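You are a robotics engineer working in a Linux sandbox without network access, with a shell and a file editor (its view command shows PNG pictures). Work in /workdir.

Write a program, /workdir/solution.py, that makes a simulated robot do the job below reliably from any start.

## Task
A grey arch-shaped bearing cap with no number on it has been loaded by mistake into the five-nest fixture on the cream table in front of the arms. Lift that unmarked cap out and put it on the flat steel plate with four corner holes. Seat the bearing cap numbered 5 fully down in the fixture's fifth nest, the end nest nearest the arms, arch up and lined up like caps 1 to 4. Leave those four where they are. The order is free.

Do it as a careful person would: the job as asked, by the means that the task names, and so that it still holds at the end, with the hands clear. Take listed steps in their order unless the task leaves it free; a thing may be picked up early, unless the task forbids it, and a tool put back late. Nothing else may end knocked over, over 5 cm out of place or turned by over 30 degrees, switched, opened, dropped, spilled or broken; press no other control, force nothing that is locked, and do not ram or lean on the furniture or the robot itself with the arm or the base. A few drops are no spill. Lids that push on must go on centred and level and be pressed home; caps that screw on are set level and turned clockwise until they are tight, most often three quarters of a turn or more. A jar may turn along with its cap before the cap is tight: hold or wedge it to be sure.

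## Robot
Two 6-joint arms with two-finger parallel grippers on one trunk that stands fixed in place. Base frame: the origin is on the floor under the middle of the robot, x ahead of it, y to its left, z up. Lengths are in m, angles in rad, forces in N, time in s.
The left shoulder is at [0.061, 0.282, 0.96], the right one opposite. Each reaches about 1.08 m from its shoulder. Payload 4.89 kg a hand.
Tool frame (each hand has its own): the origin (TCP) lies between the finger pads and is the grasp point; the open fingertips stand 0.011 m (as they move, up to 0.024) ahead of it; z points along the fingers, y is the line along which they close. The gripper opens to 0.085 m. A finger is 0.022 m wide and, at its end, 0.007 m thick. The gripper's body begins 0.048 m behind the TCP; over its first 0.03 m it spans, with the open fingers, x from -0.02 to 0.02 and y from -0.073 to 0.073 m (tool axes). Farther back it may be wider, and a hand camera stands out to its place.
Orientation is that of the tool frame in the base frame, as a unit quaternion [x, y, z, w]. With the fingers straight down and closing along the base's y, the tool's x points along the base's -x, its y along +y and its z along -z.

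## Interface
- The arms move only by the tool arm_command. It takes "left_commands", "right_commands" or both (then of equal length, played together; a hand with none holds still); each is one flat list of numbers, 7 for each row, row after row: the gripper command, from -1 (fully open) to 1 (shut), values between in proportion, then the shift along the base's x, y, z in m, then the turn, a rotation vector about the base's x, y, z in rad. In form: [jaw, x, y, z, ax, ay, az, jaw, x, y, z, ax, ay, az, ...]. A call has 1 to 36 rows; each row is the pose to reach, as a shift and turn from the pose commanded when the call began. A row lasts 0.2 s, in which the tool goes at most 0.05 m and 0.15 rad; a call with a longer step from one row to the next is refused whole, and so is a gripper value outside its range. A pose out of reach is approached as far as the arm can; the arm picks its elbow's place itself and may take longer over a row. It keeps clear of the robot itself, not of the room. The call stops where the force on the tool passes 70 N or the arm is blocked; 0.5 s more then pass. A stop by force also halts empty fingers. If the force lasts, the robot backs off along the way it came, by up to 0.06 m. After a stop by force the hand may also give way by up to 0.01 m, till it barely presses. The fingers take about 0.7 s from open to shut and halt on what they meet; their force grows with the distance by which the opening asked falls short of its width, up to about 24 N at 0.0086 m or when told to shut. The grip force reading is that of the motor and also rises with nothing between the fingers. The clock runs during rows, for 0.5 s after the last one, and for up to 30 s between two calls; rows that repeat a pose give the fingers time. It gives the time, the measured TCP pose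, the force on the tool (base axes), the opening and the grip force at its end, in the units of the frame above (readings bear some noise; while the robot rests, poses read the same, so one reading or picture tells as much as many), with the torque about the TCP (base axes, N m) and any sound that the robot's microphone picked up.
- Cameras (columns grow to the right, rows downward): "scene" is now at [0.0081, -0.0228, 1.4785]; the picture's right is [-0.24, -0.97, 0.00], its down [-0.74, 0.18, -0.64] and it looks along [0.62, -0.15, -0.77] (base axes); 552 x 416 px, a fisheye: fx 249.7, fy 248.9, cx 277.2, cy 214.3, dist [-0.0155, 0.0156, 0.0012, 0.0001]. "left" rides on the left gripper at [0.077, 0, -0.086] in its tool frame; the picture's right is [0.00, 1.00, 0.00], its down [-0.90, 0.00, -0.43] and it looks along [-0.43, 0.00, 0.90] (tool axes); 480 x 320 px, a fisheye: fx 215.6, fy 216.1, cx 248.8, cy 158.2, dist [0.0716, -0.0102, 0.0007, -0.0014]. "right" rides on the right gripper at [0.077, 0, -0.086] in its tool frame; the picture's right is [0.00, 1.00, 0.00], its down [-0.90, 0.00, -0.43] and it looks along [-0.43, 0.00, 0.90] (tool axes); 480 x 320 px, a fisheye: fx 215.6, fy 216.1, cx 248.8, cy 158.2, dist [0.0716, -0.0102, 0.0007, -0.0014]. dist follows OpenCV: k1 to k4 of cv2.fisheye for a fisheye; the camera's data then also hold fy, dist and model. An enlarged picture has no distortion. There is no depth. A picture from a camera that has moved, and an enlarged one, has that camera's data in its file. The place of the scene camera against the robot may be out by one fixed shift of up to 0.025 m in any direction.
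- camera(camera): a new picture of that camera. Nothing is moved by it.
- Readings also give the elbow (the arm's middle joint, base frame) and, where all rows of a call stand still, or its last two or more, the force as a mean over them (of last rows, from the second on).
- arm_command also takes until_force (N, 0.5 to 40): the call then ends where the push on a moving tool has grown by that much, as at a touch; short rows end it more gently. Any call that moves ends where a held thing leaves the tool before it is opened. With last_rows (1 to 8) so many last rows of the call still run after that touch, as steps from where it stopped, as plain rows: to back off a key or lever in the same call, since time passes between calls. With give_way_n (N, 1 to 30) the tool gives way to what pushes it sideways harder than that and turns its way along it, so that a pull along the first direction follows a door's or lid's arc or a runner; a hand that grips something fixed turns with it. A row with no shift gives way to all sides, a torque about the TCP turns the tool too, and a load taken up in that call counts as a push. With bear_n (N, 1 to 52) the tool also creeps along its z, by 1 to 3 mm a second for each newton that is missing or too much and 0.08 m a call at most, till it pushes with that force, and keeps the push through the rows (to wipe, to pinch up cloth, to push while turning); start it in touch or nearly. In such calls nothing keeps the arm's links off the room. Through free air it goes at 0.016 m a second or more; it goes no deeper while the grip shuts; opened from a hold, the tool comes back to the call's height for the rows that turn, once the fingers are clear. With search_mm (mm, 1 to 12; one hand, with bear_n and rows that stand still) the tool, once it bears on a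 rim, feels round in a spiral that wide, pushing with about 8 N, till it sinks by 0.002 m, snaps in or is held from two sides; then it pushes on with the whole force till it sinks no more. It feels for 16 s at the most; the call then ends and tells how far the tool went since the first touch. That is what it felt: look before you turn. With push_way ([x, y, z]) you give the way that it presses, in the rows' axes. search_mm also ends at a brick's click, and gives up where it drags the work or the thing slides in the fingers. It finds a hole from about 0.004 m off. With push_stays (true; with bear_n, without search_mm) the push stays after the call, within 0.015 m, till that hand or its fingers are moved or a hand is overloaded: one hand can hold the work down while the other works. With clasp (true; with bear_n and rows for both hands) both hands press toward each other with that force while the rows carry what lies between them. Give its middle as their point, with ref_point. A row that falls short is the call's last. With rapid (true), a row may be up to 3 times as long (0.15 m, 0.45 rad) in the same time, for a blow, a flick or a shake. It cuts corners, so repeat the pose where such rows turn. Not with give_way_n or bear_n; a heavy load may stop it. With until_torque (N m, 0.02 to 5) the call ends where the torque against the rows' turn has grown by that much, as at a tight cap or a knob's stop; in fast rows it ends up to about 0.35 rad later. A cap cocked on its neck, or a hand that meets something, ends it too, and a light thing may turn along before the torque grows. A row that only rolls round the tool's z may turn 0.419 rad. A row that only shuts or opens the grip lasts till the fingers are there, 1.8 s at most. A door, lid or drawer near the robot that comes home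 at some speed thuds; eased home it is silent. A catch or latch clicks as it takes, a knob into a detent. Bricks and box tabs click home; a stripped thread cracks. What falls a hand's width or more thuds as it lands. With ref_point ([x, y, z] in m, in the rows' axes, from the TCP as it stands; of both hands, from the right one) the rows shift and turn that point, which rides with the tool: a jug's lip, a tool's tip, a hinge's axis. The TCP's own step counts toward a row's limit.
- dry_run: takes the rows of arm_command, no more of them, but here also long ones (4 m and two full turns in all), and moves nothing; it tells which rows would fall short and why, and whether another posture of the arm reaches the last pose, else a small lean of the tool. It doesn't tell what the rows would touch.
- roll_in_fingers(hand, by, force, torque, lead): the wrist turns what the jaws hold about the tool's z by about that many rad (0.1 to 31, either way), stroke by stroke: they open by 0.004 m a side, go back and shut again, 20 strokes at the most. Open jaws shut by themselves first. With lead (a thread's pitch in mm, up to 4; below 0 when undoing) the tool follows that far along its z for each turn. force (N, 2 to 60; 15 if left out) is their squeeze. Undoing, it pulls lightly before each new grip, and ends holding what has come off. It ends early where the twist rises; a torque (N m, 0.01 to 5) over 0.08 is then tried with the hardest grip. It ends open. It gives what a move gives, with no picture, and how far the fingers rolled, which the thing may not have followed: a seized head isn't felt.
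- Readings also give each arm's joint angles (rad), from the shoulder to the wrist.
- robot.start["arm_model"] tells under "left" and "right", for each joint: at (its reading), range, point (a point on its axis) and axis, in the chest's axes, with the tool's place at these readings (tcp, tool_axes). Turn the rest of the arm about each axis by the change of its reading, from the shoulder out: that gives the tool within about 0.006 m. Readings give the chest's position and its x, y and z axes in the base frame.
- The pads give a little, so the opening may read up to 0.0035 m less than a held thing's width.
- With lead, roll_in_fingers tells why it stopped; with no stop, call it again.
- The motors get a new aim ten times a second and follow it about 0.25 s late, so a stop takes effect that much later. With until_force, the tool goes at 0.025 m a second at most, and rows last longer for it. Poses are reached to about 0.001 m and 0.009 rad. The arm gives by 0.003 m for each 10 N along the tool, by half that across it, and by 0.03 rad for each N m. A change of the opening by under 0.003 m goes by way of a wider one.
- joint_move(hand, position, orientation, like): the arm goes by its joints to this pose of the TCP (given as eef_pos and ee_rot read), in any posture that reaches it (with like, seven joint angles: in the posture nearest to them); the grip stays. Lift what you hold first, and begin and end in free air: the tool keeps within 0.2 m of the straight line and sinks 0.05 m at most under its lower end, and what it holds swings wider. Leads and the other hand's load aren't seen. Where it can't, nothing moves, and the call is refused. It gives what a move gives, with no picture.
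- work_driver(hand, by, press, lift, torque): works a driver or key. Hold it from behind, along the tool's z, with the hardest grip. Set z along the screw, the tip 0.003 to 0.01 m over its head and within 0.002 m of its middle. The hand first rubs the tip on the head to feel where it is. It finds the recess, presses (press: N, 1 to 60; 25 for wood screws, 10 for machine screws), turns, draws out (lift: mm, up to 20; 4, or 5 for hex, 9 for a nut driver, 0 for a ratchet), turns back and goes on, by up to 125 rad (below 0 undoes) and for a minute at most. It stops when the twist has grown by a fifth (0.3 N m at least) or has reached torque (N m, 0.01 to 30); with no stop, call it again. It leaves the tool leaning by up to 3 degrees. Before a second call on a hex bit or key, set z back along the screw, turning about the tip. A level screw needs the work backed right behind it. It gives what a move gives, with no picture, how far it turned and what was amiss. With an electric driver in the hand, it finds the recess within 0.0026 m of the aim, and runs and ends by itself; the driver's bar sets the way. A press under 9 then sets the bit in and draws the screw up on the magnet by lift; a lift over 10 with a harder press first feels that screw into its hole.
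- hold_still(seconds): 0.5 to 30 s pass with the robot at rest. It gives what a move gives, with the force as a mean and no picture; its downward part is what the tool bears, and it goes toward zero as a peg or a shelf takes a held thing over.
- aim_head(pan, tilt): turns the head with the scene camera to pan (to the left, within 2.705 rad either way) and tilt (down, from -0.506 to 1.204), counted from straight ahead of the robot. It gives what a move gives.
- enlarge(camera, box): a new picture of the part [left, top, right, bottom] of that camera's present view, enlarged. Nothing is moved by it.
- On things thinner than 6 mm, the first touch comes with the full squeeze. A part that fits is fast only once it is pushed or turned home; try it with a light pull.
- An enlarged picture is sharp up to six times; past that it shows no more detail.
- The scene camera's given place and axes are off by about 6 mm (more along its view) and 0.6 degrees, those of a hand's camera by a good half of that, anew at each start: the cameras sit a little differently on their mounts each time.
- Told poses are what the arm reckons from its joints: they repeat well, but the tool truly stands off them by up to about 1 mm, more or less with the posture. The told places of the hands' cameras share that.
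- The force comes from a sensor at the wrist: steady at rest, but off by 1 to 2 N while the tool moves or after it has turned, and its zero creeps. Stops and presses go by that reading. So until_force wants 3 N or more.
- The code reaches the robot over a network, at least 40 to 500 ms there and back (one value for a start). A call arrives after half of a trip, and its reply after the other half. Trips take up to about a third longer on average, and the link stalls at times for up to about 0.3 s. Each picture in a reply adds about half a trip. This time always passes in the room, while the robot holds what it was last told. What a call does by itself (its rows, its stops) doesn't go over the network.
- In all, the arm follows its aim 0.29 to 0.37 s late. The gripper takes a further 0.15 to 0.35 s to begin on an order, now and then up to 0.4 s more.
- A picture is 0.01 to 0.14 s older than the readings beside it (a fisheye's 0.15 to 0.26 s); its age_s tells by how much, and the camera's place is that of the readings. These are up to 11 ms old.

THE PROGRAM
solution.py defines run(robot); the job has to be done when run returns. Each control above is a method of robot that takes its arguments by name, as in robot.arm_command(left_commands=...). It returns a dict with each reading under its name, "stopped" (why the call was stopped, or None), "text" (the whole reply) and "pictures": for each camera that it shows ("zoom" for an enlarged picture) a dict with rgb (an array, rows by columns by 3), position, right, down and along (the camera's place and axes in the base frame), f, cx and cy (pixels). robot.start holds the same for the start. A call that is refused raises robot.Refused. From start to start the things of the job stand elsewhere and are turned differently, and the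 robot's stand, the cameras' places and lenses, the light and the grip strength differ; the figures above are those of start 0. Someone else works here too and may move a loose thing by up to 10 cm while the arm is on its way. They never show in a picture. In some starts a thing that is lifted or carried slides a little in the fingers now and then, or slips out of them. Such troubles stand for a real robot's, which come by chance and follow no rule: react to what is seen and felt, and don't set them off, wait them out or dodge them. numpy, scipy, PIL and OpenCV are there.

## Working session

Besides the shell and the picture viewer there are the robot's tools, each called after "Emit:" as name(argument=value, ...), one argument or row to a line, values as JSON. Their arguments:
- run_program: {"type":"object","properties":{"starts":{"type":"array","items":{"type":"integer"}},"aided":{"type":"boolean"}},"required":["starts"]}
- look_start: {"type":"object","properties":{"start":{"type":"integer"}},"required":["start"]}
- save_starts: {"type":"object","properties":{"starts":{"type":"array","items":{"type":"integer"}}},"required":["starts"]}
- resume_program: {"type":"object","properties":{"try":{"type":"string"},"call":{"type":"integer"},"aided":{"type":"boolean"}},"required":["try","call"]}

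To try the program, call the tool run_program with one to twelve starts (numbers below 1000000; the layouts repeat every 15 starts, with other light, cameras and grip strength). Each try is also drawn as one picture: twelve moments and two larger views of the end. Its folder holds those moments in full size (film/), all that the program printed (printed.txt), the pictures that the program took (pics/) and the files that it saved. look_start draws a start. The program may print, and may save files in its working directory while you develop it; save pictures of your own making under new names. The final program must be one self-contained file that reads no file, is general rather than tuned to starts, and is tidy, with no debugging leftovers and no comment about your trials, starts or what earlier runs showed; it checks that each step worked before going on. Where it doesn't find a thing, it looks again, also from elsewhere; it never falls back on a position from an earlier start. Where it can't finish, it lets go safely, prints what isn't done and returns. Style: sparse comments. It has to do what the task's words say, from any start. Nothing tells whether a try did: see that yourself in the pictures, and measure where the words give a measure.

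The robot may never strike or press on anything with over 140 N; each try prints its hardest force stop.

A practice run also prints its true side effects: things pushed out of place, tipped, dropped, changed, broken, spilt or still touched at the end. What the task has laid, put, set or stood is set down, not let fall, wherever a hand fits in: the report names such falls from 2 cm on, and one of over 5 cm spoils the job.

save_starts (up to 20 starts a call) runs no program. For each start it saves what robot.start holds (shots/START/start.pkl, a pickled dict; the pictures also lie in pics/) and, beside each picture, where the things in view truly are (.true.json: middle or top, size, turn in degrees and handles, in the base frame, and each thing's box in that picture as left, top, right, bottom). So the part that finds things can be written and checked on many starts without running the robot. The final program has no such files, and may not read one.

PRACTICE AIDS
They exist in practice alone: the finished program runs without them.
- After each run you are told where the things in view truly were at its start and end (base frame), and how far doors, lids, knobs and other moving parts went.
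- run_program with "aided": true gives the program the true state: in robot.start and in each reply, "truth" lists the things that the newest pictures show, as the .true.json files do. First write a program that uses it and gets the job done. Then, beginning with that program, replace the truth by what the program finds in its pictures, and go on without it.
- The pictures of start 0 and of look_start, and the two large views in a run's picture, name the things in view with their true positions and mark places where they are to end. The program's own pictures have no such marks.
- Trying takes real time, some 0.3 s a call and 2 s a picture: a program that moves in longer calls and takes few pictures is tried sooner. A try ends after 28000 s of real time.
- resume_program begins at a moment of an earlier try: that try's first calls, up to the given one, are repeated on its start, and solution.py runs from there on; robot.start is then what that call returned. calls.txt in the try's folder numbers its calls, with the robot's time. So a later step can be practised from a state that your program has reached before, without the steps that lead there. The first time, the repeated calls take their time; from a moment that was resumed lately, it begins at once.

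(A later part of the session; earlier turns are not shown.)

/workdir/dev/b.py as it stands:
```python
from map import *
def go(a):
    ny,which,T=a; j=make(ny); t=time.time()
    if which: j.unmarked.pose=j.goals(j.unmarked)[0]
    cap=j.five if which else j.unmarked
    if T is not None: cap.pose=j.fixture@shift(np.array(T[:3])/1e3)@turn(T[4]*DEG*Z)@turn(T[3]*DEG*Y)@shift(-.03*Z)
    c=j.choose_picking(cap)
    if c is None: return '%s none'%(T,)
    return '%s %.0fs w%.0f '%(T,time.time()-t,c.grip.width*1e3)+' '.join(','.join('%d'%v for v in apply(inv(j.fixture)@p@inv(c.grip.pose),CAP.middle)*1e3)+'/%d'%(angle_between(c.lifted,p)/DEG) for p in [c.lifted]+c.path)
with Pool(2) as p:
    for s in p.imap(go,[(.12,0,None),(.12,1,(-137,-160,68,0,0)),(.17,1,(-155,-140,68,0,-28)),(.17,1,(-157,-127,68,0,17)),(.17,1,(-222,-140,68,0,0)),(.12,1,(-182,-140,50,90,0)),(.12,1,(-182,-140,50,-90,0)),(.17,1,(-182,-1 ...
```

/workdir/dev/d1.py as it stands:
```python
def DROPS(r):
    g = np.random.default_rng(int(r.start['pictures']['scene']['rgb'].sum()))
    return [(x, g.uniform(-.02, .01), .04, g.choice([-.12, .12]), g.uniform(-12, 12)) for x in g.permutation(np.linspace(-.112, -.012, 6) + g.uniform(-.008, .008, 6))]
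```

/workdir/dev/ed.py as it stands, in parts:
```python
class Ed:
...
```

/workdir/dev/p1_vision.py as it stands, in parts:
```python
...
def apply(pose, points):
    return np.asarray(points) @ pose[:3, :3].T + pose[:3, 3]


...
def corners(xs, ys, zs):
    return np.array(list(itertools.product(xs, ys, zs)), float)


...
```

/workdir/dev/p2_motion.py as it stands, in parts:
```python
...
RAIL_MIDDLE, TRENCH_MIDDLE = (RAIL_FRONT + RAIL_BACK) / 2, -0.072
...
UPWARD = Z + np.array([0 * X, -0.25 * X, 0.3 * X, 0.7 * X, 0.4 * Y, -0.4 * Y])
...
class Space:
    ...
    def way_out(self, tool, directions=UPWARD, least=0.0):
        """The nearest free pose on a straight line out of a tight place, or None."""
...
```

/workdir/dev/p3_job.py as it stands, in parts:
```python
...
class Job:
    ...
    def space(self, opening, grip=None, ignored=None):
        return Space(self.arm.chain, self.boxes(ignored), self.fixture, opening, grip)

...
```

```bash
cd /workdir/dev; cat > e1.py <<'E'
from ed import Ed
e=Ed('p2_motion.py')
e("    x, y = points[..., 0], points[..., 1]\n    trench","    x, y, z = np.moveaxis(points, -1, 0)\n    trench")
e("(8, 0)) + trench","(8, 0)) + trench + 20 * np.maximum(z - 0.1, 0)")
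e("[:, :2, 3]","[:, :3, 3]")
e("lengths + 0.02","lengths + 0.01")
e("""        places = corners(xs, np.linspace(low[1], high[1], 3), high[2] + np.array([0, 0.014, 0.03, 0.06, 0.11]))
""","""        zs = high[2] + np.array([0, 0.014, 0.03, 0.06, 0.11])
        places = corners(xs, np.linspace(low[1], high[1], 3), zs)
""")
e=Ed('p3_job.py')
e("""        for cost, grip, play, tool in sorted""","""        from_edge = Z + 50 * max(RAIL_MIDDLE - apply(inv(self.fixture), cap.middle)[0], 0) * X
        for cost, grip, play, tool in sorted""")
e("""            lifted = None if approach is None else self.space(grip.width, grip, cap).way_out(tool)
            if lifted is not None:
""","""            if approach is None:
                continue
            lifted = self.space(grip.width, grip, cap).way_out(tool, [from_edge, *UPWARD])
            if lifted is not None:
""")
E
python3 e1.py; sh mk.sh; python3 b.py | head -6; sh mk.sh drop.py d1.py
```

```text
None 1s w24 0,0,76/0 -67,0,106/0 -202,9,106/36
(-137, -160, 68, 0, 0) 0s w24 -137,-160,94/0 -162,-80,108/0 -137,0,108/0 -45,0,94/0 0,0,76/0
(-155, -140, 68, 0, -28) 0s w24 -155,-140,94/0 -155,-140,108/0 -135,0,108/27 -51,0,94/27 0,0,76/27
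(-157, -127, 68, 0, 17) 0s w24 -157,-127,94/0 -157,-127,108/0 -139,0,108/17 -105,0,108/17 0,0,76/17
(-222, -140, 68, 0, 0) 1s w24 -177,-140,93/0 -177,-140,107/0 -169,-70,107/0 -118,0,107/0 -59,0,107/0 0,0,76/0
(-182, -140, 50, 90, 0) 2s w33 -183,-140,77/0 -159,-140,99/0 -200,-140,100/89 -221,-140,86/89
Traceback (most recent call last):
  File "/workdir/dev/b.py", line 11, in <module>
    for s in p.imap(go,[(.12,0,None),(.12,1,(-137,-160,68,0,0)),(.17,1,(-155,-140,68,0,-28)),(.17,1,(-157,-127,68,0,17)),(.17,1,(-222,-140,68,0,0)),(.12,1,(-182,-140,50,90,0)),(.12,1,(-182,-140,50,-90,0)),(.17,1,(-182,-140,50,-90,0)),(.12,1,(-95,-10,-2,-110,0)),(.12,0,(-59,0,-1,105,0)),(.17,1,(49,-3,8,180,0)),(.17,1,(-48,0,8,179,0)),(.12,1,(-49,0,4,69,0))]): print(s,flush=True)
                                                                                                                                                                                                                                                                                                                                                                         ~~~~~^^^^^^^^^^^^^^
BrokenPipeError: [Errno 32] Broken pipe
Exception ignored on flushing sys.stdout:
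BrokenPipeError: [Errno 32] Broken pipe
```

Emit:
run_program(
  starts=[30,31,36,41],
)

```text
start 30: the simulator could not run this start; take another

start 31: the simulator could not run this start; take another

start 36: the simulator could not run this start; take another

start 41: the program ran to its end; ended at 396 s after 109 calls; force stops 0; side effects: none; picture: runs/024_start41/film.png
truly, at the start (base frame, m): unmarked bearing cap middle [0.887, 0.12, 0.981], turned -180.0 degrees; steel end plate middle [0.7, 0.13, 0.996], turned -180.0 degrees; bearing cap middle [0.75, -0.04, 1.019], turned -180.0 degrees; fifth gantry nest top [0.888, 0.12, 0.952], turned -180.0 degrees
truly, at the end (base frame, m): unmarked bearing cap middle [0.665, 0.128, 1.031], turned 144.0 degrees; steel end plate middle [0.68, 0.129, 0.996], turned -180.0 degrees; bearing cap middle [0.827, 0.107, 0.959], turned 3.0 degrees; fifth gantry nest top [0.888, 0.12, 0.952], turned -180.0 degrees; fifth air clamp middle [0.888, 0.011, 1.086], turned to 95.0 degrees (shut 0.0, open 95.0); bearing cap middle [0.981, 0.12, 0.981], turned -180.0 degrees; fourth air clamp middle [0.981, 0.011, 1.086], turned to 95.0 degrees (shut 0.0, open 95.0); bearing cap middle [1.074, 0.12, 0.981], turned -180.0 degrees; bearing cap middle [1.167, 0.12, 0.981], turned -180.0 degrees
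truly, parts that move: fifth air clamp turns from 0 (shut) to 95 (open) degrees: 95 at the start, 95 to 95 on the way, 95 at the end; fourth air clamp turns from 0 (shut) to 95 (open) degrees: 95 at the start, 95 to 95 on the way, 95 at the end; third air clamp turns from 0 (shut) to 95 (open) degrees: 95 at the start, 95 to 95 on the way, 95 at the end; second air clamp turns from 0 (shut) to 95 (open) degrees: 95 at the start, 95 to 95 on the way, 95 at the end
45 -111 OK -93,-46,6,0,0 0,-1,29,0,0 [('om round cap 5', 1)]
88 -14 FAIL -60,-13,9,-180,-3 -60,-12,9,179,-3 [('as no free way', 6)]
```

```bash
cd /workdir/dev && ls && cat mk.sh fin.sh lg.sh && wc -l p1_vision.py p2_motion.py p3_job.py && cat p2_motion.py
```

```text
__pycache__
a.py
a.txt
aided1.py
b.py
b.txt
c.py
corr6.npy
d1.py
drop.py
e1.py
ed.py
explore_head.py
fin.sh
lg.sh
map.py
mix.py
mk.sh
mv.py
p1_old.py
p1_vision.py
p2_motion.py
p3_job.py
pt.py
rest.pkl
rest.py
sh.py
sn.py
sol.py
t.png
tail.py
util.py
v1
v2
vt.py
cd /workdir/dev; cat p1_vision.py p2_motion.py p3_job.py tail.py "$@" > ../solution.py; cp ../solution.py sol.py
cd /workdir/dev; cat p1_vision.py p2_motion.py p3_job.py | grep -v "^ *note(" > ../solution.py; python3 -m py_compile ../solution.py; rm -rf ../__pycache__
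# lg.sh 015/21 from to
sed -n "/^$2 /,/^$3 /p" /workdir/runs/$(echo $1 | sed 's,/,_start,')/out.txt | sed 's/^ *\[[0-9.]*\] /  /; s/the unmarked cap/U/; s/(left hand): //; s/stopped in row/STOP/; s/  */ /g; s/enlarge.*/pic/; s/ t[0-9.]* / /' | cut -c1-115 | uniq | grep -v "rows 2 at"
  436 p1_vision.py
  288 p2_motion.py
  510 p3_job.py
 1234 total


# Motion. Boxes are given as x, y and z from and to.

CAP_BOXES = [(-0.012, 0.012, *sorted([side * inner, side * outer]), low, high) for side in (-1, 1)
             for inner, outer, low, high in ((0, 0.015, 0.024, CAP_HEIGHT), (0.015, BORE, 0.016, 0.056),
                                             (BORE, 0.056, 0, 0.0485))]
CAP_CORNERS = corners((-0.012, 0.012), (-0.056, 0.056), (0, CAP_HEIGHT))
PLATE_BOX = (-0.075, 0.075, -0.055, 0.055, -0.012, 0)

# The work cell, from the floor of the fifth nest. A trench lies between the rail and the nests.
RAIL_FRONT, RAIL_BACK, RAIL_TOP, TABLE_TOP = -0.2475, -0.1275, 0.038, -0.022
RAIL_MIDDLE, TRENCH_MIDDLE = (RAIL_FRONT + RAIL_BACK) / 2, -0.072
CELL = [
    (RAIL_FRONT, RAIL_BACK, -0.72, 0.28, -0.1, RAIL_TOP),
    (-0.29, RAIL_BACK, -0.72, 0.28, -0.5, TABLE_TOP),
    (-0.1075, 0.6, -0.27, 0.28, -0.1, TABLE_TOP),
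    (-0.26, -0.115, 0.41, 0.6, -1, 1),                      # gantry post
    (-0.026, 0.026, -0.072, 0.072, -0.1, 0),                # fifth nest
    *[(x, x + 0.012, y, y + 0.037, -0.1, 0.018) for x in (-0.026, 0.014) for y in (-0.072, 0.035)],
    *[(-0.026, 0.026, y, y + 0.014, -0.1, 0.02) for y in (-0.072, 0.058)],
    (0.067, 0.4, -0.072, 0.072, -0.1, 0.02),                # other nests and their caps
    (0.081, 0.4, -0.056, 0.056, -0.1, CAP_HEIGHT),
    (-0.05, 0.45, -0.145, -0.088, -0.1, -0.016),            # air clamps and manifold
    (-0.03, 0.45, -0.2, -0.088, -0.1, 0.075),
    (-0.015, 0.45, -0.138, -0.086, -0.1, 0.21),
    (-0.075, 0.45, -0.21, -0.185, -0.1, 0.01),
    (-0.078, -0.063, -0.19, -0.08, -0.1, -0.006),           # air hose
    (-0.0815, -0.072, -0.08, 0.19, -0.1, -0.008),
    (-0.05, 0.45, 0.087, 0.14, -0.1, -0.016),               # sensor bars
    (-0.035, 0.45, 0.1, 0.13, -0.1, 0.02),
    (-0.008, 0.45, 0.1, 0.13, -0.1, 0.05),
    (-0.08, 0.45, 0.19, 0.28, -0.1, 0.06),
]
MARGIN, NEAR, SAG, MAX_OPENING = 0.007, 0.005, 0.012, 0.085
LINK_RADII = (0.085, 0.06, 0.055, 0.042)
LOOKING_DOWN = turn(np.pi * Y)
UPRIGHT = LOOKING_DOWN @ turn(-90 * DEG * Z)
UPWARD = Z + np.array([0 * X, -0.25 * X, 0.3 * X, 0.7 * X, 0.4 * Y, -0.4 * Y])

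# A tool pose in the cap's frame, the opening, how far the cap may pivot between the pads, a cost.
Grip = namedtuple("Grip", "pose width swing cost")


def grips_at(tip, closing, along, width, swing, cost):
    for across in (closing, -closing):
        pose = shift(tip - fingertip(width) * along)
        pose[:3, :3] = np.column_stack([np.cross(across, along), across, along])
        yield Grip(pose, width, swing * DEG, cost)


def cap_grips():
    """Grips across the web, over the arch's crown and across one leg."""
    for lean, depth in itertools.product(range(-70, 71, 14), (0.019, 0.011, 0.003)):
        along = apply(turn(lean * DEG * X), -Z)
        yield from grips_at(0.0455 * Z + depth * along, X, along, 0.024, 7, 0.8 - 40 * depth)
    for lean, side, depth in itertools.product(range(-28, 29, 14), (-1, 1), (0.0095, 0.007, 0.003)):
        along = apply(turn(lean * DEG * Z), side * X)
        cost = 3.5 + abs(lean) / 20 - 150 * depth
        yield from grips_at(0.041 * Z + depth * along, Z, along, 0.033, 10, cost)
    for lean, y, depth in itertools.product(range(-126, 127, 7), (-0.0405, 0.0405), (0.009, 0.005, 0.001)):
        along = apply(turn(lean * DEG * Y), Z)
        # The inner pad's corner reaches half way up the bore.
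        tip = [depth * np.sign(lean), y, 0.013 - 0.011 * abs(along[0]) + 0.02 * min(along[2], 0)]
        cost = 4.9 + abs(abs(lean) - 95) / 60 - 100 * depth * abs(along[0])
        yield from grips_at(tip, Y, along, 0.032, 35, cost)


GRIPS = list(cap_grips())


@lru_cache(32)
def hand_points(opening):
    grid = corners(*[np.linspace(0, 1, 5)] * 3)
    grid = grid[(abs(grid - 0.5) == 0.5).any(1)]
    weights = (1 - abs(grid[:, None] - corners(*[(0, 1)] * 3))).prod(2)
    return np.vstack([weights @ part for part in gripper_parts(opening)])


class Chain:
    """The arm's kinematics, in the posture that it starts in."""

    def __init__(self, start, hand):
        model = start["arm_model"][hand]
        self.chest, self.tool = shift(start["chest position"]), shift(model["tcp"])
        self.chest[:3, :3] = np.transpose(start["chest axes"])
        self.tool[:3, :3] = np.transpose(model["tool_axes"])
        self.points, self.axes = np.array(model["point"]), np.array(model["axis"])
        self.rest = self.angles = np.array(model["at"])
        low, high = np.transpose(model["range"])
        self.low, self.high, self.roll_limit = low + 0.13, high - 0.13, high[6] - 0.1
        self.low[5:], self.high[6] = (0.4, -np.inf), np.inf

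    def forward(self, angles):
        pose, points, axes = self.chest, [], []
        for point, axis, angle in zip(self.points, self.axes, angles - self.rest):
            points.append(apply(pose, point))
            axes.append(pose[:3, :3] @ axis)
            pose = pose @ shift(point) @ turn(angle * axis) @ shift(-point)
        return pose @ self.tool, np.array(points), np.array(axes)

    def solve(self, target):
        """The joints' angles and places for a tool pose, or None if it is out of reach."""
        angles = self.angles
        for _ in range(25):
            tool, points, axes = self.forward(angles)
            error = np.r_[(target - tool)[:3, 3], 0.3 * rotvec_of(target @ inv(tool))]
            if norm(error) < 0.0005:
                self.angles = np.r_[angles[:6], (angles[6] + np.pi) % (2 * np.pi) - np.pi]
                return (self.angles, points) if abs(self.angles[6]) < self.roll_limit else None
            slopes = np.hstack([np.cross(axes, tool[:3, 3] - points), 0.3 * axes])
            step = np.linalg.solve(slopes @ slopes.T + 1e-4 * np.eye(7), slopes @ error)
            angles = np.clip(angles + step / max(1, 2 * abs(step).max()), self.low, self.high)
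        return None


class Boxes:
    def __init__(self, boxes):
        spans = np.array([box for _, box in boxes]).reshape(-1, 3, 2)
        self.frames = inv([pose @ shift(middle) for (pose, _), middle in zip(boxes, spans.mean(2))])
        self.halves = np.diff(spans).astype(np.float32) / 2

    def gaps(self, points):
        local = (self.frames[:, :3, :3] @ points.T + self.frames[:, :3, 3:]).astype(np.float32)
        return (abs(local) - self.halves).max(1).min(0)


def hazard(points):
    """How bad a place it is to lose the load: worst at the rail's front, then over the trench."""
    x, y, z = np.moveaxis(points, -1, 0)
    trench = np.interp(x - RAIL_BACK, (-0.012, 0.018), (0, 1)) * (2 + 40 * abs(y))
    return np.interp(x - RAIL_FRONT, (0, 0.07), (8, 0)) + trench + 20 * np.maximum(z - 0.1, 0)


class Space:
    """Where the arm can go among boxes, with that opening and with a cap in that grip.

    A pose is free if it keeps MARGIN from the boxes and lies well above the rail. A loose
    load is given room to slide down and to pivot between the pads.
    """

    def __init__(self, chain, boxes, fixture, opening, grip):
        self.chain, self.boxes, self.fixture = chain, boxes, fixture
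        self.level = fixture[2, 3] + RAIL_TOP + 0.025
        self.hand, self.load, self.loose_load = hand_points(opening), np.zeros((0, 3)), np.zeros((0, 3))
        if grip:
            self.load, pivot = apply(inv(grip.pose), ROUGH_CAP.points[::2]), (fingertip(opening) - 0.01) * Z
            self.loose_load = np.vstack([apply(about(pivot, turn(way * grip.swing * Y)), self.load)
                                         for way in (-1, 0, 1)])

    def gap(self, tool, loose=False):
        load = apply(tool, self.loose_load) - SAG * Z if loose else apply(tool, self.load)
        return self.boxes.gaps(np.vstack([apply(tool, self.hand), load])).min()

    def allows(self, tool, margin=NEAR, loose=True):
        solution = self.gap(tool, loose) > margin and self.chain.solve(tool)
        if not solution:
            return False
        joints = np.vstack([solution[1][3:], apply(tool, -0.17 * Z)])
        links = np.linspace(joints[:-1], joints[1:], 6).reshape(-1, 3)
        return (self.boxes.gaps(links) > np.tile(LINK_RADII, 6) + margin).all()

    def way_out(self, tool, directions=UPWARD, least=0.0):
        """The nearest free pose on a straight line out of a tight place, or None."""
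        gap = np.clip(self.gap(tool), -0.01, 0.002) - 0.001
        for gain, direction in itertools.product((0.15, 0), directions):
            for distance in np.arange(0.004, 0.15, 0.004):
                pose = shift(distance * unit(direction)) @ tool
                if not self.allows(pose, min(gap + gain * distance, NEAR), False):
                    break
                if distance > least and pose[2, 3] > self.level and self.allows(pose, MARGIN):
                    return pose
        return None

    def way_off(self, tool):
        """The free pose to which the open fingers go straight from a grip, or None."""
        closing, directions = tool[:3, 1], np.vstack([UPWARD[:4] - 0.3 * tool[:3, 2], -tool[:3, 2]])
        return self.way_out(tool, directions - np.outer(directions @ closing, closing), 0.042)

    def passable(self, start, end):
        poses = list(steps_along([start, end], 0.008, 0.08))
        return all(self.allows(pose) for first in (3, 1, 2, 0) for pose in poses[first::4])

    def costs(self, poses):
        changes = (poses[:, None] - poses)[..., :3, :]
        lengths = np.hypot(norm(changes[..., 3], axis=2), 0.18 * norm(changes[..., :3], axis=(2, 3)))
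        if len(self.load):
            loads = (inv(self.fixture) @ poses @ shift(self.load.mean(0)))[:, :3, 3]
            lengths *= 1 + hazard(np.linspace(loads[:, None], loads, 11)[1::2]).mean(0)
        return lengths + 0.01

    def route(self, start, goal):
        """A short path between free poses that keeps a load over safe ground, or None."""
        ends = [self.chain.solve(start), self.chain.solve(goal)]
        stances = [start, goal]
        if all(ends) and abs(ends[0][0][6] - ends[1][0][6]) > 2:
            stances.append(self.chain.forward((ends[0][0] + ends[1][0]) / 2)[0])
        low, high = np.sort([start[:3, 3], goal[:3, 3]], 0)
        over_rail = self.fixture[0, 3] + RAIL_BACK - np.array([0.02, 0.05])
        xs = np.r_[np.linspace(low[0], high[0], 4), low[0] + np.array([0.008, 0.018, -0.025]), over_rail]
        zs = high[2] + np.array([0, 0.014, 0.03, 0.06, 0.11])
        places = corners(xs, np.linspace(low[1], high[1], 3), zs)
        poses = np.array([start, goal] + [placed_at(stance, place) for stance in stances for place in places])
        costs = self.costs(poses)
        remaining = dijkstra(costs, indices=1)
        queue, closed, checks = [(0, 0, [0])], set(), 0
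        while queue and checks < 2500:
            _, spent, path = heapq.heappop(queue)
            last = path[-1]
            if last in closed:
                continue
            checks += 1
            if last and not self.allows(poses[last]):
                closed.add(last)
            elif not last or self.passable(*poses[path[-2:]]):
                if last == 1:
                    return list(poses[path[1:]])
                closed.add(last)
                for i, cost in enumerate(spent + costs[last]):
                    heapq.heappush(queue, (cost + 1.1 * remaining[i], cost, path + [i]))
        return None


class Trouble(Exception):
    """A step did not work."""


class NotFound(Trouble):
    """A thing was looked for everywhere in vain."""


class Arm:
    def __init__(self, robot, hand, side):
        self.robot, self.hand, self.reading, self.opening = robot, hand, robot.start, MAX_OPENING
        self.chain, self.lens = Chain(robot.start, hand), robot.start["pictures"][hand]
        self.mount, self.correction = inv(self.pose) @ camera_pose(self.lens), np.eye(4)
        self.home = placed_at(LOOKING_DOWN @ inv(self.mount), [0.42, 0.3 * side, 1.22])

    @property
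    def pose(self):
        rotation = Rotation.from_quat(self.reading[self.hand + "_ee_rot"])
        return shift(self.reading[self.hand + "_eef_pos"]) @ turn(rotation.as_rotvec())

    @property
    def width(self):
        return self.reading[self.hand + "_width"]

    @property
    def force(self):
        return self.reading[self.hand + "_force"]

    def move(self, path, speed=0.15, **options):
        """Goes through the poses. Tells whether it got to the last one without a stop."""
        poses = list(steps_along([self.pose, *path], 0.2 * speed, 0.12)) + [path[-1]]
        for first in range(0, len(poses), 24):
            start, jaw = self.pose, 1 - 2 * self.opening / MAX_OPENING
            rows = [float(value) for pose in poses[first:first + 24]
                    for value in (jaw, *(pose - start)[:3, 3], *rotvec_of(pose @ inv(start)))]
            self.reading = self.robot.arm_command(**{self.hand + "_commands": rows}, **options)
            if self.reading["stopped"] or "out of reach" in self.reading["text"]:
                return False
        return True

    def creep(self, pose, force):
        """Moves slowly and stops at a touch."""
        return self.move([pose], 0.024, until_force=force)

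    def set_opening(self, opening):
        if abs(opening - self.width) > 0.002:
            self.opening = min(opening, MAX_OPENING)
            self.move([self.pose])

    def picture(self, point, radius):
        """An enlarged picture round the point, and the tool's pose in it."""
        box = zoom_box(self.lens, self.pose @ self.mount, point, radius)
        picture = self.robot.enlarge(camera=self.hand, box=box)["pictures"]["zoom"]
        return picture, camera_pose(picture) @ inv(self.mount)

    def calibrate(self):
        """Finds how the camera sits on its mount from where it sees the finger pads."""
        picture, tool = self.picture(self.pose[:3, 3], 0.065)
        camera = camera_pose(picture)
        offsets = corners((-0.005, 0, 0.005), (-0.005, 0, 0.005), (-0.008, 0, 0.008)) @ camera[:3, :3].T
        support, seen = best_fit([View(picture)], pad_shape(self.width),
                                 [shift(offset) @ tool for offset in offsets], ON_MOUNT)
        if support > 0.1:
            self.correction = inv(camera) @ tool @ inv(seen) @ camera
        note('pads', support, self.correction)
```

```bash
cd /workdir/dev && cat p3_job.py
```

```text
# The job

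GLIMPSED, SEEN, SURELY_SEEN = 0.28, 0.45, 0.6
PRINT_CONTRAST = 1.6
STAND_ASIDE, LAY_ASIDE = 10, 20
NEST_AIMS = 0.0012 * np.array([0 * X, 0 * X, X + Y, Y - X, 0 * X, X - Y, -X - Y])
NO_SKEW = np.eye(4)
SKEWS = [skew for way in (-1, 1)
         for skew in (shift(way * 0.0025 * Y), turn(way * 8 * DEG * X), turn(way * 8 * DEG * Z))]

# From the fifth nest: x and z of what a thing may lie on; x, y, height and slant of looks for it.
FLOORS = (RAIL_MIDDLE, RAIL_TOP + 0.006), (TRENCH_MIDDLE, TABLE_TOP), (0.01, 0.01), (0.04, TABLE_TOP)
LOOKS = [(RAIL_BACK, -0.06, 0.31, 0.04), (RAIL_BACK + 0.02, 0, 0.21, 0.09), (0.05, 0, 0.25, 0.04),
         *[(RAIL_BACK, y, 0.31, 0.04) for y in (-0.22, 0.1, -0.36)]]

Picking = namedtuple("Picking", "cost grip opening approach tool lifted path")
Placing = namedtuple("Placing", "cost target above")


def rests():
    """Poses on the rail in which a cap can wait for a new grip, each with its cost."""
    for y in (-0.27, -0.2, -0.14, -0.06, 0.03, 0.16):
        for cost, x in ((0, RAIL_MIDDLE + 0.015), (1, RAIL_FRONT + 0.026), (1.5, RAIL_FRONT + 0.02)):
            yield STAND_ASIDE + cost + abs(y), shift([x, y, RAIL_TOP])
        for side, slant in itertools.product((1, -1), (0, -22, 22)):
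            lying = turn((side * 90 + slant) * DEG * Y) @ shift(-CAP.middle)
            place = [RAIL_MIDDLE + 0.005, y, RAIL_TOP + 0.004 - apply(lying, CAP_CORNERS)[:, 2].min()]
            yield LAY_ASIDE + 0.3 * (side < 0) + abs(slant) / 50 + abs(y), shift(place) @ lying


class Thing:
    def __init__(self, name, boxes, shape, rough_shape, freedom, stances):
        self.name, self.boxes, self.shape, self.rough_shape = name, boxes, shape, rough_shape
        self.freedom, self.stances = freedom, stances
        self.pose, self.views = None, []
        self.dropped, self.missed_grips, self.missed_puts, self.nudges = False, [], 0, 0
        self.problem = "the work was not begun"

    @property
    def middle(self):
        return apply(self.pose, self.shape.middle)


class Job:
    def __init__(self, robot):
        self.robot, self.arms = robot, (Arm(robot, "left", 1), Arm(robot, "right", -1))
        self.unmarked, self.five = (Thing(name, CAP_BOXES, CAP, ROUGH_CAP, FREE, (STANDING, FALLEN))
                                    for name in ("the unmarked cap", "cap 5"))
        self.plate = Thing("the plate", [PLATE_BOX], PLATE, PLATE, LEVEL, [resting(PLATE, yaws(90, 4))])
        self.things = self.unmarked, self.five, self.plate
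        self.arm = self.fixture = self.held = self.grip = None

    # Moving

    def boxes(self, *ignored):
        return Boxes([(self.fixture, box) for box in CELL]
                     + [(thing.pose, box) for thing in self.things for box in thing.boxes
                        if thing.pose is not None and thing not in (*ignored, self.held)])

    def space(self, opening, grip=None, ignored=None):
        return Space(self.arm.chain, self.boxes(ignored), self.fixture, opening, grip)

    def check_hold(self):
        if self.held:
            cap = self.held
            cap.pose = self.arm.pose @ inv(self.grip.pose)
            if self.arm.width < 0.015:
                cap.pose, cap.dropped, self.held, self.grip = shift(-0.04 * Z) @ cap.pose, True, None, None
                raise Trouble(f"{cap.name} slipped out of the fingers")

    def check_move(self, arrived):
        self.check_hold()
        if not arrived:
            raise Trouble("the arm was stopped on its way")

    def travel(self, goals, opening=None):
        """Goes to the first pose it has a way to and gives its index. An empty hand takes that opening."""
        tool, opening = self.arm.pose, self.arm.width if self.held or opening is None else opening
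        space, at_goal = self.space(min(opening, self.arm.width), self.grip), self.space(opening, self.grip)
        if not space.allows(tool):
            free = self.space(self.arm.width, self.grip).way_out(tool, [*UPWARD, -tool[:3, 2]], 0.006)
            self.check_move(self.arm.creep(shift([-0.008, 0, 0.02]) @ tool if free is None else free, 20))
        for index, goal in enumerate(goals):
            path = at_goal.allows(goal) and space.route(self.arm.pose, goal)
            if path:
                if not self.held and opening < self.arm.width:
                    self.arm.set_opening(opening)
                self.check_move(self.arm.move(path))
                if not self.held:
                    self.arm.set_opening(opening)
                return index
        raise Trouble("the hand has no free way")

    # Looking

    def look(self, point, radius):
        picture, tool = self.arm.picture(point, radius)
        roofs = [(self.fixture, CELL[0]), (self.plate.pose, PLATE_BOX)] if self.plate.views else []
        view = View(picture, self.arm.correction, roofs)
        for part in gripper_parts(self.arm.width)[:-3]:
            view.cover(apply(tool, part))
        return view

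    def look_from_above(self, point, height=0.21, aside=0.04):
        """Looks from off the upright, toward the trench, so that a cap's face shows."""
        inward = (apply(self.fixture, RAIL_MIDDLE * X) - point) * [1, 1, 0]
        aside *= X * np.sign(TRENCH_MIDDLE - apply(inv(self.fixture), point)[0])
        goals = []
        for share, aim, rise in itertools.product((0, 0.15, 0.3, 0.6, 1), (1, 0.5, 0), (0, 0.04, 0.08)):
            eye = point + share * inward + (height + rise) * Z + (1 - share) * aside
            camera = shift(eye) @ turn(aim * np.cross(Z, unit(eye - point))) @ LOOKING_DOWN
            goals.append(camera @ inv(self.arm.mount))
        self.travel(goals, MAX_OPENING)
        return self.look(point, 0.55 * height)

    def find_fixture(self):
        """Looks for the row of caps with the head, then with the hand. Gives the hand's view."""
        for y, least in ((0.1, 0.3), (-0.15, 0.3), (0.3, 0.3), (0.15, 0.24)):
            point = np.array([0.95, y, 1.0])
            self.robot.aim_head(pan=float(np.arctan2(y, point[0])), tilt=0.55)
            lens = self.robot.camera(camera="scene")["pictures"]["scene"]
            box = zoom_box(lens, camera_pose(lens), point, 0.33)
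            view = View(self.robot.enlarge(camera="scene", box=box)["pictures"]["zoom"])
            spots = point + corners((-0.05, 0.1, 0.25), (-0.15, 0, 0.15), (-0.06, -0.02, 0.02))
            poses = distinct(scan(view, FIXTURE, yaws(24, 2), spots, 0.08, 0.004), 8)
            support, self.fixture = best_fit([view], FIXTURE, poses, LEVEL, 0.004)
            note('head', support, self.fixture)
            if support < least:
                continue
            self.arm = min(self.arms, key=lambda arm: norm((arm.home - self.fixture)[:3, 3]))
            front = apply(self.fixture, [TRENCH_MIDDLE, -0.03, 0])
            places = front + corners((-0.04, -0.08, -0.15), [0.02], [0.23])
            self.travel([placed_at(self.arm.home, place) for place in places], 0.06)
            self.arm.calibrate()
            self.arm.set_opening(MAX_OPENING)
            view = self.look(front, 0.21)
            spots = apply(self.fixture, FIXTURE.middle) + corners([0], [0], np.arange(-0.06, 0.07, 0.015))
            stances = [placed_at(self.fixture, np.zeros(3)) @ yaw for yaw in yaws(4, 2)]
            poses = distinct(scan(view, FIXTURE, stances, spots, 0.11, 0.003), 8)
            support, pose = best_fit([view], FIXTURE, poses, LEVEL, 0.003)
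            note('hand', support, pose)
            if support > 0.3:
                self.fixture = pose
                return view
            self.travel([self.arm.home])
        self.fixture = None
        raise Trouble("the fixture was not found")

    def possible(self, thing, poses):
        """Leaves out the poses in which a cap would be inside something else."""
        boxes = self.boxes(thing, self.plate)
        core = np.vstack([corners([0], (-BOSS_Y, BOSS_Y), (0.012, 0.035)), 0.045 * Z])
        return (pose for pose in poses if thing is self.plate or boxes.gaps(apply(pose, core)).min() > 0)

    def confirm(self, thing, views, pose=None, least=SEEN):
        """Tells whether all views show the thing about there, and if so takes its pose from them."""
        shape, freedom = thing.shape, thing.freedom
        support, pose = best_fit(views, shape, [thing.pose if pose is None else pose], freedom)
        if support > GLIMPSED and min(view.support(shape, pose) for view in views) < SURELY_SEEN:
            rivals = [best_fit(views, shape, [rival], freedom)
                      for rival in self.possible(thing, lookalikes(shape, pose))]
            support, pose = max([(support, pose)] + [rival for rival in rivals if rival[0] > support],
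                                key=lambda found: evidence(views, shape, *found))
        note('confirm', thing.name, support and [view.support(thing.shape, pose) for view in views], pose)
        if support < least or min(view.support(shape, pose) for view in views) < GLIMPSED:
            return False
        if thing is not self.plate and not any(view.frames(apply(pose, CAP.points)).all() for view in views):
            return False
        if stands(pose, 5):
            level = fit(views, shape, pose @ turn(np.cross(Z, pose[2, :3])), LEVEL)
            pose = level[1] if level[0] > support - 0.04 else pose
        if not list(self.possible(thing, [pose])):
            return False
        thing.pose, thing.views = pose, views
        return True

    def search(self, thing, view, stances):
        spots = apply(self.fixture, [(x, y, z + SCAN_HEIGHT) for x, z in FLOORS
                                     for y in np.arange(-0.45, 0.3, 0.1)])
        poses = scan(view, thing.rough_shape, stances, spots[view.frames(spots)], 0.06, 0.002)
        poses = poses if thing.pose is None else [thing.pose, *poses]
        poses = [fit([view], thing.shape, pose, thing.freedom, 0.002)[1]
                 for pose in distinct(self.possible(thing, poses), 25)]
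        support, pose = best_fit([view], thing.shape, self.possible(thing, poses), thing.freedom)
        note('search', thing.name, len(stances), support, pose)
        if support < SEEN:
            return False
        views, whole = [view], view.frames(apply(pose, thing.shape.points)).all()
        if not (whole and stands(pose) and support > SURELY_SEEN):
            views.append(self.look_from_above(apply(pose, thing.shape.middle)))
        return self.confirm(thing, views, pose)

    def locate(self, thing):
        """Looks where the thing last was, and then all along the rail and the trench."""
        looks = [(apply(self.fixture, [x, y, 0]), height, aside) for x, y, height, aside in LOOKS]
        if thing.pose is not None:
            if self.confirm(thing, [self.look_from_above(thing.middle)], least=SURELY_SEEN):
                return
            looks.insert(0, (np.r_[thing.middle[:2], self.fixture[2, 3]], 0.31))
        for look in looks:
            view = self.look_from_above(*look)
            for other in self.things:
                if other not in (thing, self.held) and other.views and view.frames(other.middle):
                    self.confirm(other, [view], least=SURELY_SEEN)
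            if any(self.search(thing, view, stances) for stances in thing.stances):
                return
        raise NotFound(f"{thing.name} was not found")

    def look_in_hand(self):
        """Finds how the cap has slid between the pads."""
        cap, tool = self.held, self.arm.pose
        view = self.look(cap.middle, 0.095)
        closing = abs(self.grip.pose[:3, 1])
        freedom = np.r_[0.0305 - 0.03 * closing, 0.005 + 0.6 * closing]
        stances = [turn(angle * DEG * tool[:3, 1]) @ placed_at(cap.pose, np.zeros(3))
                   for angle in range(-60, 61, 5)]
        spots = cap.middle + corners([0], [0], np.arange(-0.03, 0.007, 0.003))
        poses = distinct(scan(view, ROUGH_CAP, stances, spots, 0.014, 0.001), 6)
        support, pose = best_fit([view], CAP, poses + [cap.pose], freedom, 0.001)
        note('in hand', support, inv(cap.pose) @ pose)
        if support > SEEN:
            cap.pose, self.grip = pose, self.grip._replace(pose=inv(pose) @ tool)
        view.cover(apply(cap.pose, CAP_CORNERS))
        return view

    def contrast(self, cap):
        """Light over dark where the cap's number belongs; NaN if the cap is not seen."""
        view = self.look_from_above(cap.middle, 0.19, 0.13)
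        if not self.confirm(cap, [view]):
            return np.nan
        face = np.copysign(0.011, apply(inv(cap.pose), view.eye)[0])
        patch = corners([face], np.linspace(-0.006, 0.006, 20), np.linspace(0.037, 0.049, 20))
        shades = sample(view.image.mean(2), view.project(apply(cap.pose, patch))[None])
        dark, light = np.percentile(shades, (25, 92)) + 1
        note('contrast', cap.name, dark, light)
        return light / dark

    def mixed_up(self):
        """Tells whether each cap was taken for the other, and if so sets that right."""
        if self.contrast(self.five) < PRINT_CONTRAST < self.contrast(self.unmarked):
            self.five.pose, self.unmarked.pose = self.unmarked.pose, self.five.pose
            return True
        return False

    # Planning

    def goals(self, cap):
        if cap is self.five:
            return [self.fixture @ shift(NEST_AIMS[cap.missed_puts % len(NEST_AIMS)])]
        # The cap is longer than the plate is wide: askew, both feet stand wholly on it.
        return [shift(-0.015 * X) @ self.plate.pose @ turn(yaw * DEG * Z) for yaw in (-36, 36, -60, 60, 90)]

    def is_home(self, cap):
        if cap is self.five:
            frame, points, leeway = self.fixture, np.zeros(3), (0.005, 0.006, 0.004)
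        else:
            frame, points, leeway = self.plate.pose, CAP_CORNERS * [1, 1, 0], (0.075, 0.06, 0.009)
        offset = inv(frame) @ cap.pose
        note('home?', cap.name, offset)
        return not cap.dropped and stands(offset, 4) and (abs(apply(offset, points)) < leeway).all()

    def must_wait(self, cap):
        """Tells whether the other cap is in this one's way, and not this one in the other's."""
        other = self.five if cap is self.unmarked else self.unmarked
        mine, others = (self.goals(each)[0][:3, 3] for each in (cap, other))
        return norm(other.middle - mine) < 0.08 < norm(cap.middle - others)

    def targets(self, cap):
        """Where to set the cap, each with its cost: its goal, or the rail for a new grip."""
        targets = [(0.3 * i, goal) for i, goal in enumerate(self.goals(cap))]
        if self.held or not stands(cap.pose) or (cap.pose - self.fixture)[2, 3] < RAIL_TOP - 0.005:
            targets += [(cost, self.fixture @ rest) for cost, rest in rests()]
        return [(cost, pose @ turn(flip * Z)) for cost, pose in targets for flip in (0, np.pi)]

    def placings(self, cap, grip):
        """Yields the ways to set the cap down from that grip, best first."""
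        hand, loaded = self.space(grip.width + 0.012, None, cap), self.space(grip.width, grip, cap)
        options = [(cost + 0.3 * angle_between(cap.pose, target), target)
                   for cost, target in self.targets(cap) if (target @ grip.pose)[2, 2] < 0.05]
        for cost, target in sorted(options, key=FIRST):
            tool = target @ grip.pose
            if hand.allows(tool, 0.001) and loaded.gap(tool) > -0.002:
                above = loaded.way_out(tool, [Z])
                if above is not None and hand.way_off(tool) is not None:
                    yield Placing(cost, target, above)

    def pickings(self, cap):
        """Yields the ways to take the cap, best first. Skewed fingers turn it as they shut."""
        options, hands = [], lru_cache(self.space)
        for grip, skew in itertools.product(GRIPS, [NO_SKEW, *SKEWS]):
            tool = cap.pose @ grip.pose @ about((fingertip(grip.width) - 0.01) * Z, skew)
            if tool[2, 2] > -0.3:
                continue
            cost = grip.cost + 0.5 * angle_between(self.arm.home, tool) + 1.5 * (skew is not NO_SKEW)
            cost += sum(norm(tool - missed) < 0.3 and norm((tool - missed)[:, 3]) < 0.005
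                        for missed in cap.missed_grips)
            options += [(cost - 20 * play, grip, play, tool) for play in (0.028, 0.016, 0.008)]
        from_edge = Z + 50 * max(RAIL_MIDDLE - apply(inv(self.fixture), cap.middle)[0], 0) * X
        for cost, grip, play, tool in sorted(options, key=FIRST):
            hand = hands(grip.width + play)
            approach = hand.way_off(tool) if hand.allows(tool, play / 10) else None
            if approach is None:
                continue
            lifted = self.space(grip.width, grip, cap).way_out(tool, [from_edge, *UPWARD])
            if lifted is not None:
                yield Picking(cost, grip, grip.width + play, approach, tool, lifted, None)

    def choose_picking(self, cap):
        """The best way to take the cap after which it can also be set down, or None."""
        least, best, seen = np.inf, None, set()
        for picking in self.pickings(cap):
            grip = picking.grip
            if picking.cost > least - 0.5 or (best and picking.cost > best.cost + 1.7):
                break
            if id(grip) not in seen:
                seen.add(id(grip))
                loaded = self.space(grip.width, grip, cap)
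                for placing in itertools.islice(self.placings(cap, grip), 3):
                    cost = picking.cost + placing.cost
                    path = cost < least and loaded.route(picking.lifted, placing.above)
                    if path:
                        least, best = cost, picking._replace(path=path)
        note('grip', least, best and (best.grip.width, best.grip.pose, best.opening))
        return best

    def choose_draw(self, cap):
        """A short slide toward more room; each time in the trench another."""
        x, y, _ = apply(inv(self.fixture), cap.middle)
        if x < RAIL_BACK:
            return np.clip([RAIL_MIDDLE - x, np.copysign(0.16, y) - y, 0], -0.026, 0.026)
        across, along = np.copysign(0.026, TRENCH_MIDDLE - x) * X, np.clip(-y / 2, -0.04, 0.04) * Y
        cap.nudges += 1
        return (-across, across + along, 2 * across, np.copysign(0.04, -y) * Y)[cap.nudges % 4]

    # Handling

    def pick(self, cap):
        for closer_look in (True, False):
            picking = self.choose_picking(cap)
            if picking is None:
                if not self.uncover(cap):
                    self.nudge(cap)
                raise Trouble(f"the fingers have no room round {cap.name}")
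            self.travel([picking.approach], picking.opening)
            if closer_look:
                view = self.look(cap.middle, 0.085)
                if not (self.confirm(cap, cap.views + [view]) or self.confirm(cap, [view])):
                    cap.missed_grips.append(picking.tool)
                    raise Trouble(f"{cap.name} is no longer where it was")
        if self.arm.creep(picking.tool, 8):
            self.arm.set_opening(0)
            if abs(self.arm.width - picking.grip.width) < 0.006:
                self.held, self.grip, cap.nudges = cap, picking.grip, 0
                self.check_move(self.arm.creep(picking.lifted, 20))
                self.check_move(self.arm.move(picking.path))
                return
            self.arm.set_opening(picking.opening)
        cap.missed_grips.append(picking.tool)
        self.arm.creep(picking.approach, 20)
        raise Trouble(f"the fingers did not get hold of {cap.name}")

    def hover(self, cap):
        """Carries the cap over the best place that it has a way to."""
        placings = list(itertools.islice(self.placings(cap, self.grip), 4))
        return placings[self.travel([placing.above for placing in placings])]

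    def put(self, cap):
        placing = self.hover(cap)
        view = self.look_in_hand()
        if cap is self.unmarked and placing.cost < STAND_ASIDE and not self.confirm(self.plate, [view]):
            self.locate(self.plate)
        cost, target, _ = self.hover(cap)
        weight = self.arm.force[2]
        touched = not self.arm.creep(shift(-0.01 * Z) @ target @ self.grip.pose, 10)
        touched = touched or self.arm.force[2] > weight + 6
        self.check_hold()
        note('touch', touched, cost, inv(target) @ cap.pose)
        highest = target[2, 3] + (0.004 if cost < LAY_ASIDE else 0.012)
        if cap.pose[2, 3] > highest:
            self.look_in_hand()
        if not touched or cap.pose[2, 3] > highest:
            cap.missed_puts += 1
            raise Trouble(f"{cap.name} did not come down on its place")
        self.release(cap)

    def release(self, cap):
        tool, width = self.arm.pose, self.arm.width
        self.held, self.grip, cap.dropped = None, None, False
        self.arm.set_opening(width + (0.026 if self.space(width + 0.026).gap(tool) > 0.004 else 0.012))
        free = self.space(self.arm.width).way_off(tool)
        self.check_move(self.arm.creep(tool @ shift(-0.04 * Z) if free is None else free, 12))

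    def uncover(self, cap):
        """Pushes the plate's edge back to the rail if the cap has fallen under it. Tells whether it did."""
        edge = apply(self.plate.pose, [PLATE_BOX[1] * np.sign(self.plate.pose[0, 0]), 0, -0.009])
        overhang = apply(inv(self.fixture), edge)[0] - RAIL_BACK
        if overhang < 0 or (abs(cap.middle - edge + 0.04 * Z) > (0.03, 0.09, 0.025)).any():
            return False
        space = self.space(0)
        pushed = [thing for thing in self.things if norm(thing.middle - self.plate.middle) < 0.06]
        for y in (0, -0.015, 0.015):
            tool = placed_at(UPRIGHT, edge + [0.014, y, 0]) @ shift(-fingertip(0) * Z)
            above = space.way_out(tool, [Z], 0.02) if space.allows(tool, 0.001) else None
            if above is not None:
                note('uncover', overhang, y)
                self.travel([above], 0)
                if self.arm.creep(tool, 5):
                    self.arm.creep(shift(-(overhang + 0.015) * X) @ tool, 30)
                    push = shift(min(self.arm.pose[0, 3] - tool[0, 3] + 0.007, 0) * X)
                    for thing in pushed:
                        thing.pose = push @ thing.pose
                self.arm.creep(above, 20)
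                return True
        return False

    def nudge(self, cap):
        """Slides the cap out of a tight place, under the shut fingertips."""
        draw = self.choose_draw(cap)
        leading = np.copysign(BOSS_Y, draw @ cap.pose[:3, 1])
        spots = [([0, y, 0.0485], Z) for y in (leading, -leading)] + [(CAP_HEIGHT * Z, Z)]
        spots += [([0.012 * side, 0, 0.036], side * X) for side in (-1, 1)]
        spots += [([0, 0.056 * side, 0.025], side * Y) for side in (-1, 1)]
        spots += [([0, BOSS_Y * side, 0], -Z) for side in (-1, 1)]
        space = self.space(0, None, cap)
        stances = [turn(roll * DEG * Y) @ turn(lean * DEG * X) @ UPRIGHT
                   for lean in (0, -13, -25) for roll in (0, 12, -12)]
        for (spot, normal), edge, stance in itertools.product(spots, (0, 0.006, 0.011), stances):
            tool = placed_at(stance, apply(cap.pose, spot) + edge * unit(draw)) @ shift(-fingertip(0) * Z)
            stroke = (shift(share * draw) @ tool for share in np.linspace(0, 1, 6))
            if cap.pose[2, :3] @ normal < 0.6 or not all(space.allows(pose, 0.001) for pose in stroke):
                continue
            above = space.way_out(tool, [-tool[:3, 2]], 0.035)
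            if above is not None:
                note('nudge', spot, edge, stance, draw)
                self.travel([above], 0)
                self.arm.creep(tool @ shift(0.01 * Z), 5)
                self.arm.move([shift(draw) @ self.arm.pose], 0.02, bear_n=10)
                self.arm.creep(shift(draw) @ above, 20)
                return

    def let_go(self):
        """Sets a held cap down on whatever lies under it."""
        if self.held:
            self.arm.creep(shift(-0.15 * Z) @ self.arm.pose, 10)
            self.check_hold()
            self.release(self.held)

    def bring_home(self, cap):
        """Gives None once the cap is seen at its goal, else what went wrong last."""
        problem, patience, puts = "it did not stay in its place", 30, 0
        while patience > 0:
            patience -= 1
            try:
                if not self.held or puts == 4:
                    self.let_go()
                    self.locate(cap)
                    near = cap is self.unmarked and norm(cap.middle - self.plate.middle) < 0.08
                    if near and not self.confirm(self.plate, cap.views[-1:]):
                        self.locate(self.plate)
                    if self.is_home(cap):
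                        return None
                    if self.must_wait(cap):
                        return "the other cap is in the way"
                    self.pick(cap)
                    puts = 0
                puts += 1
                self.put(cap)
            except (Trouble, self.robot.Refused) as trouble:
                problem = str(trouble)
                patience -= 12 * isinstance(trouble, NotFound)
                note('TROUBLE', problem)
        with suppress(Trouble):
            self.let_go()
        return problem

    def survey(self):
        for arm in reversed(self.arms):
            arm.move([arm.home])
        view = self.find_fixture()
        self.unmarked.pose = self.fixture
        self.locate(self.unmarked)
        if norm((self.unmarked.pose - self.fixture)[:3, 3]) < 0.015:
            self.fixture = placed_at(self.fixture, self.unmarked.pose[:3, 3])
        for thing in (self.plate, self.five):
            if not self.search(thing, view, thing.stances[0]):
                self.locate(thing)

    def swap_caps(self):
        for cap in (self.unmarked, self.five, self.unmarked):
            cap.problem = "the work was broken off"
            cap.problem = self.bring_home(cap)


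def run(robot):
    job = Job(robot)
    try:
        job.survey()
        job.swap_caps()
        if job.mixed_up():
            job.swap_caps()
    except (Trouble, robot.Refused) as trouble:
        print(f"Stopped: {trouble}.")
    with suppress(Trouble, robot.Refused):
        if job.fixture is not None:
            job.travel([job.arm.home])
    for cap, place in ((job.unmarked, "on the plate"), (job.five, "in the fifth nest")):
        if cap.problem:
            print(f"Not done: {cap.name} is not {place} ({cap.problem}).")
```

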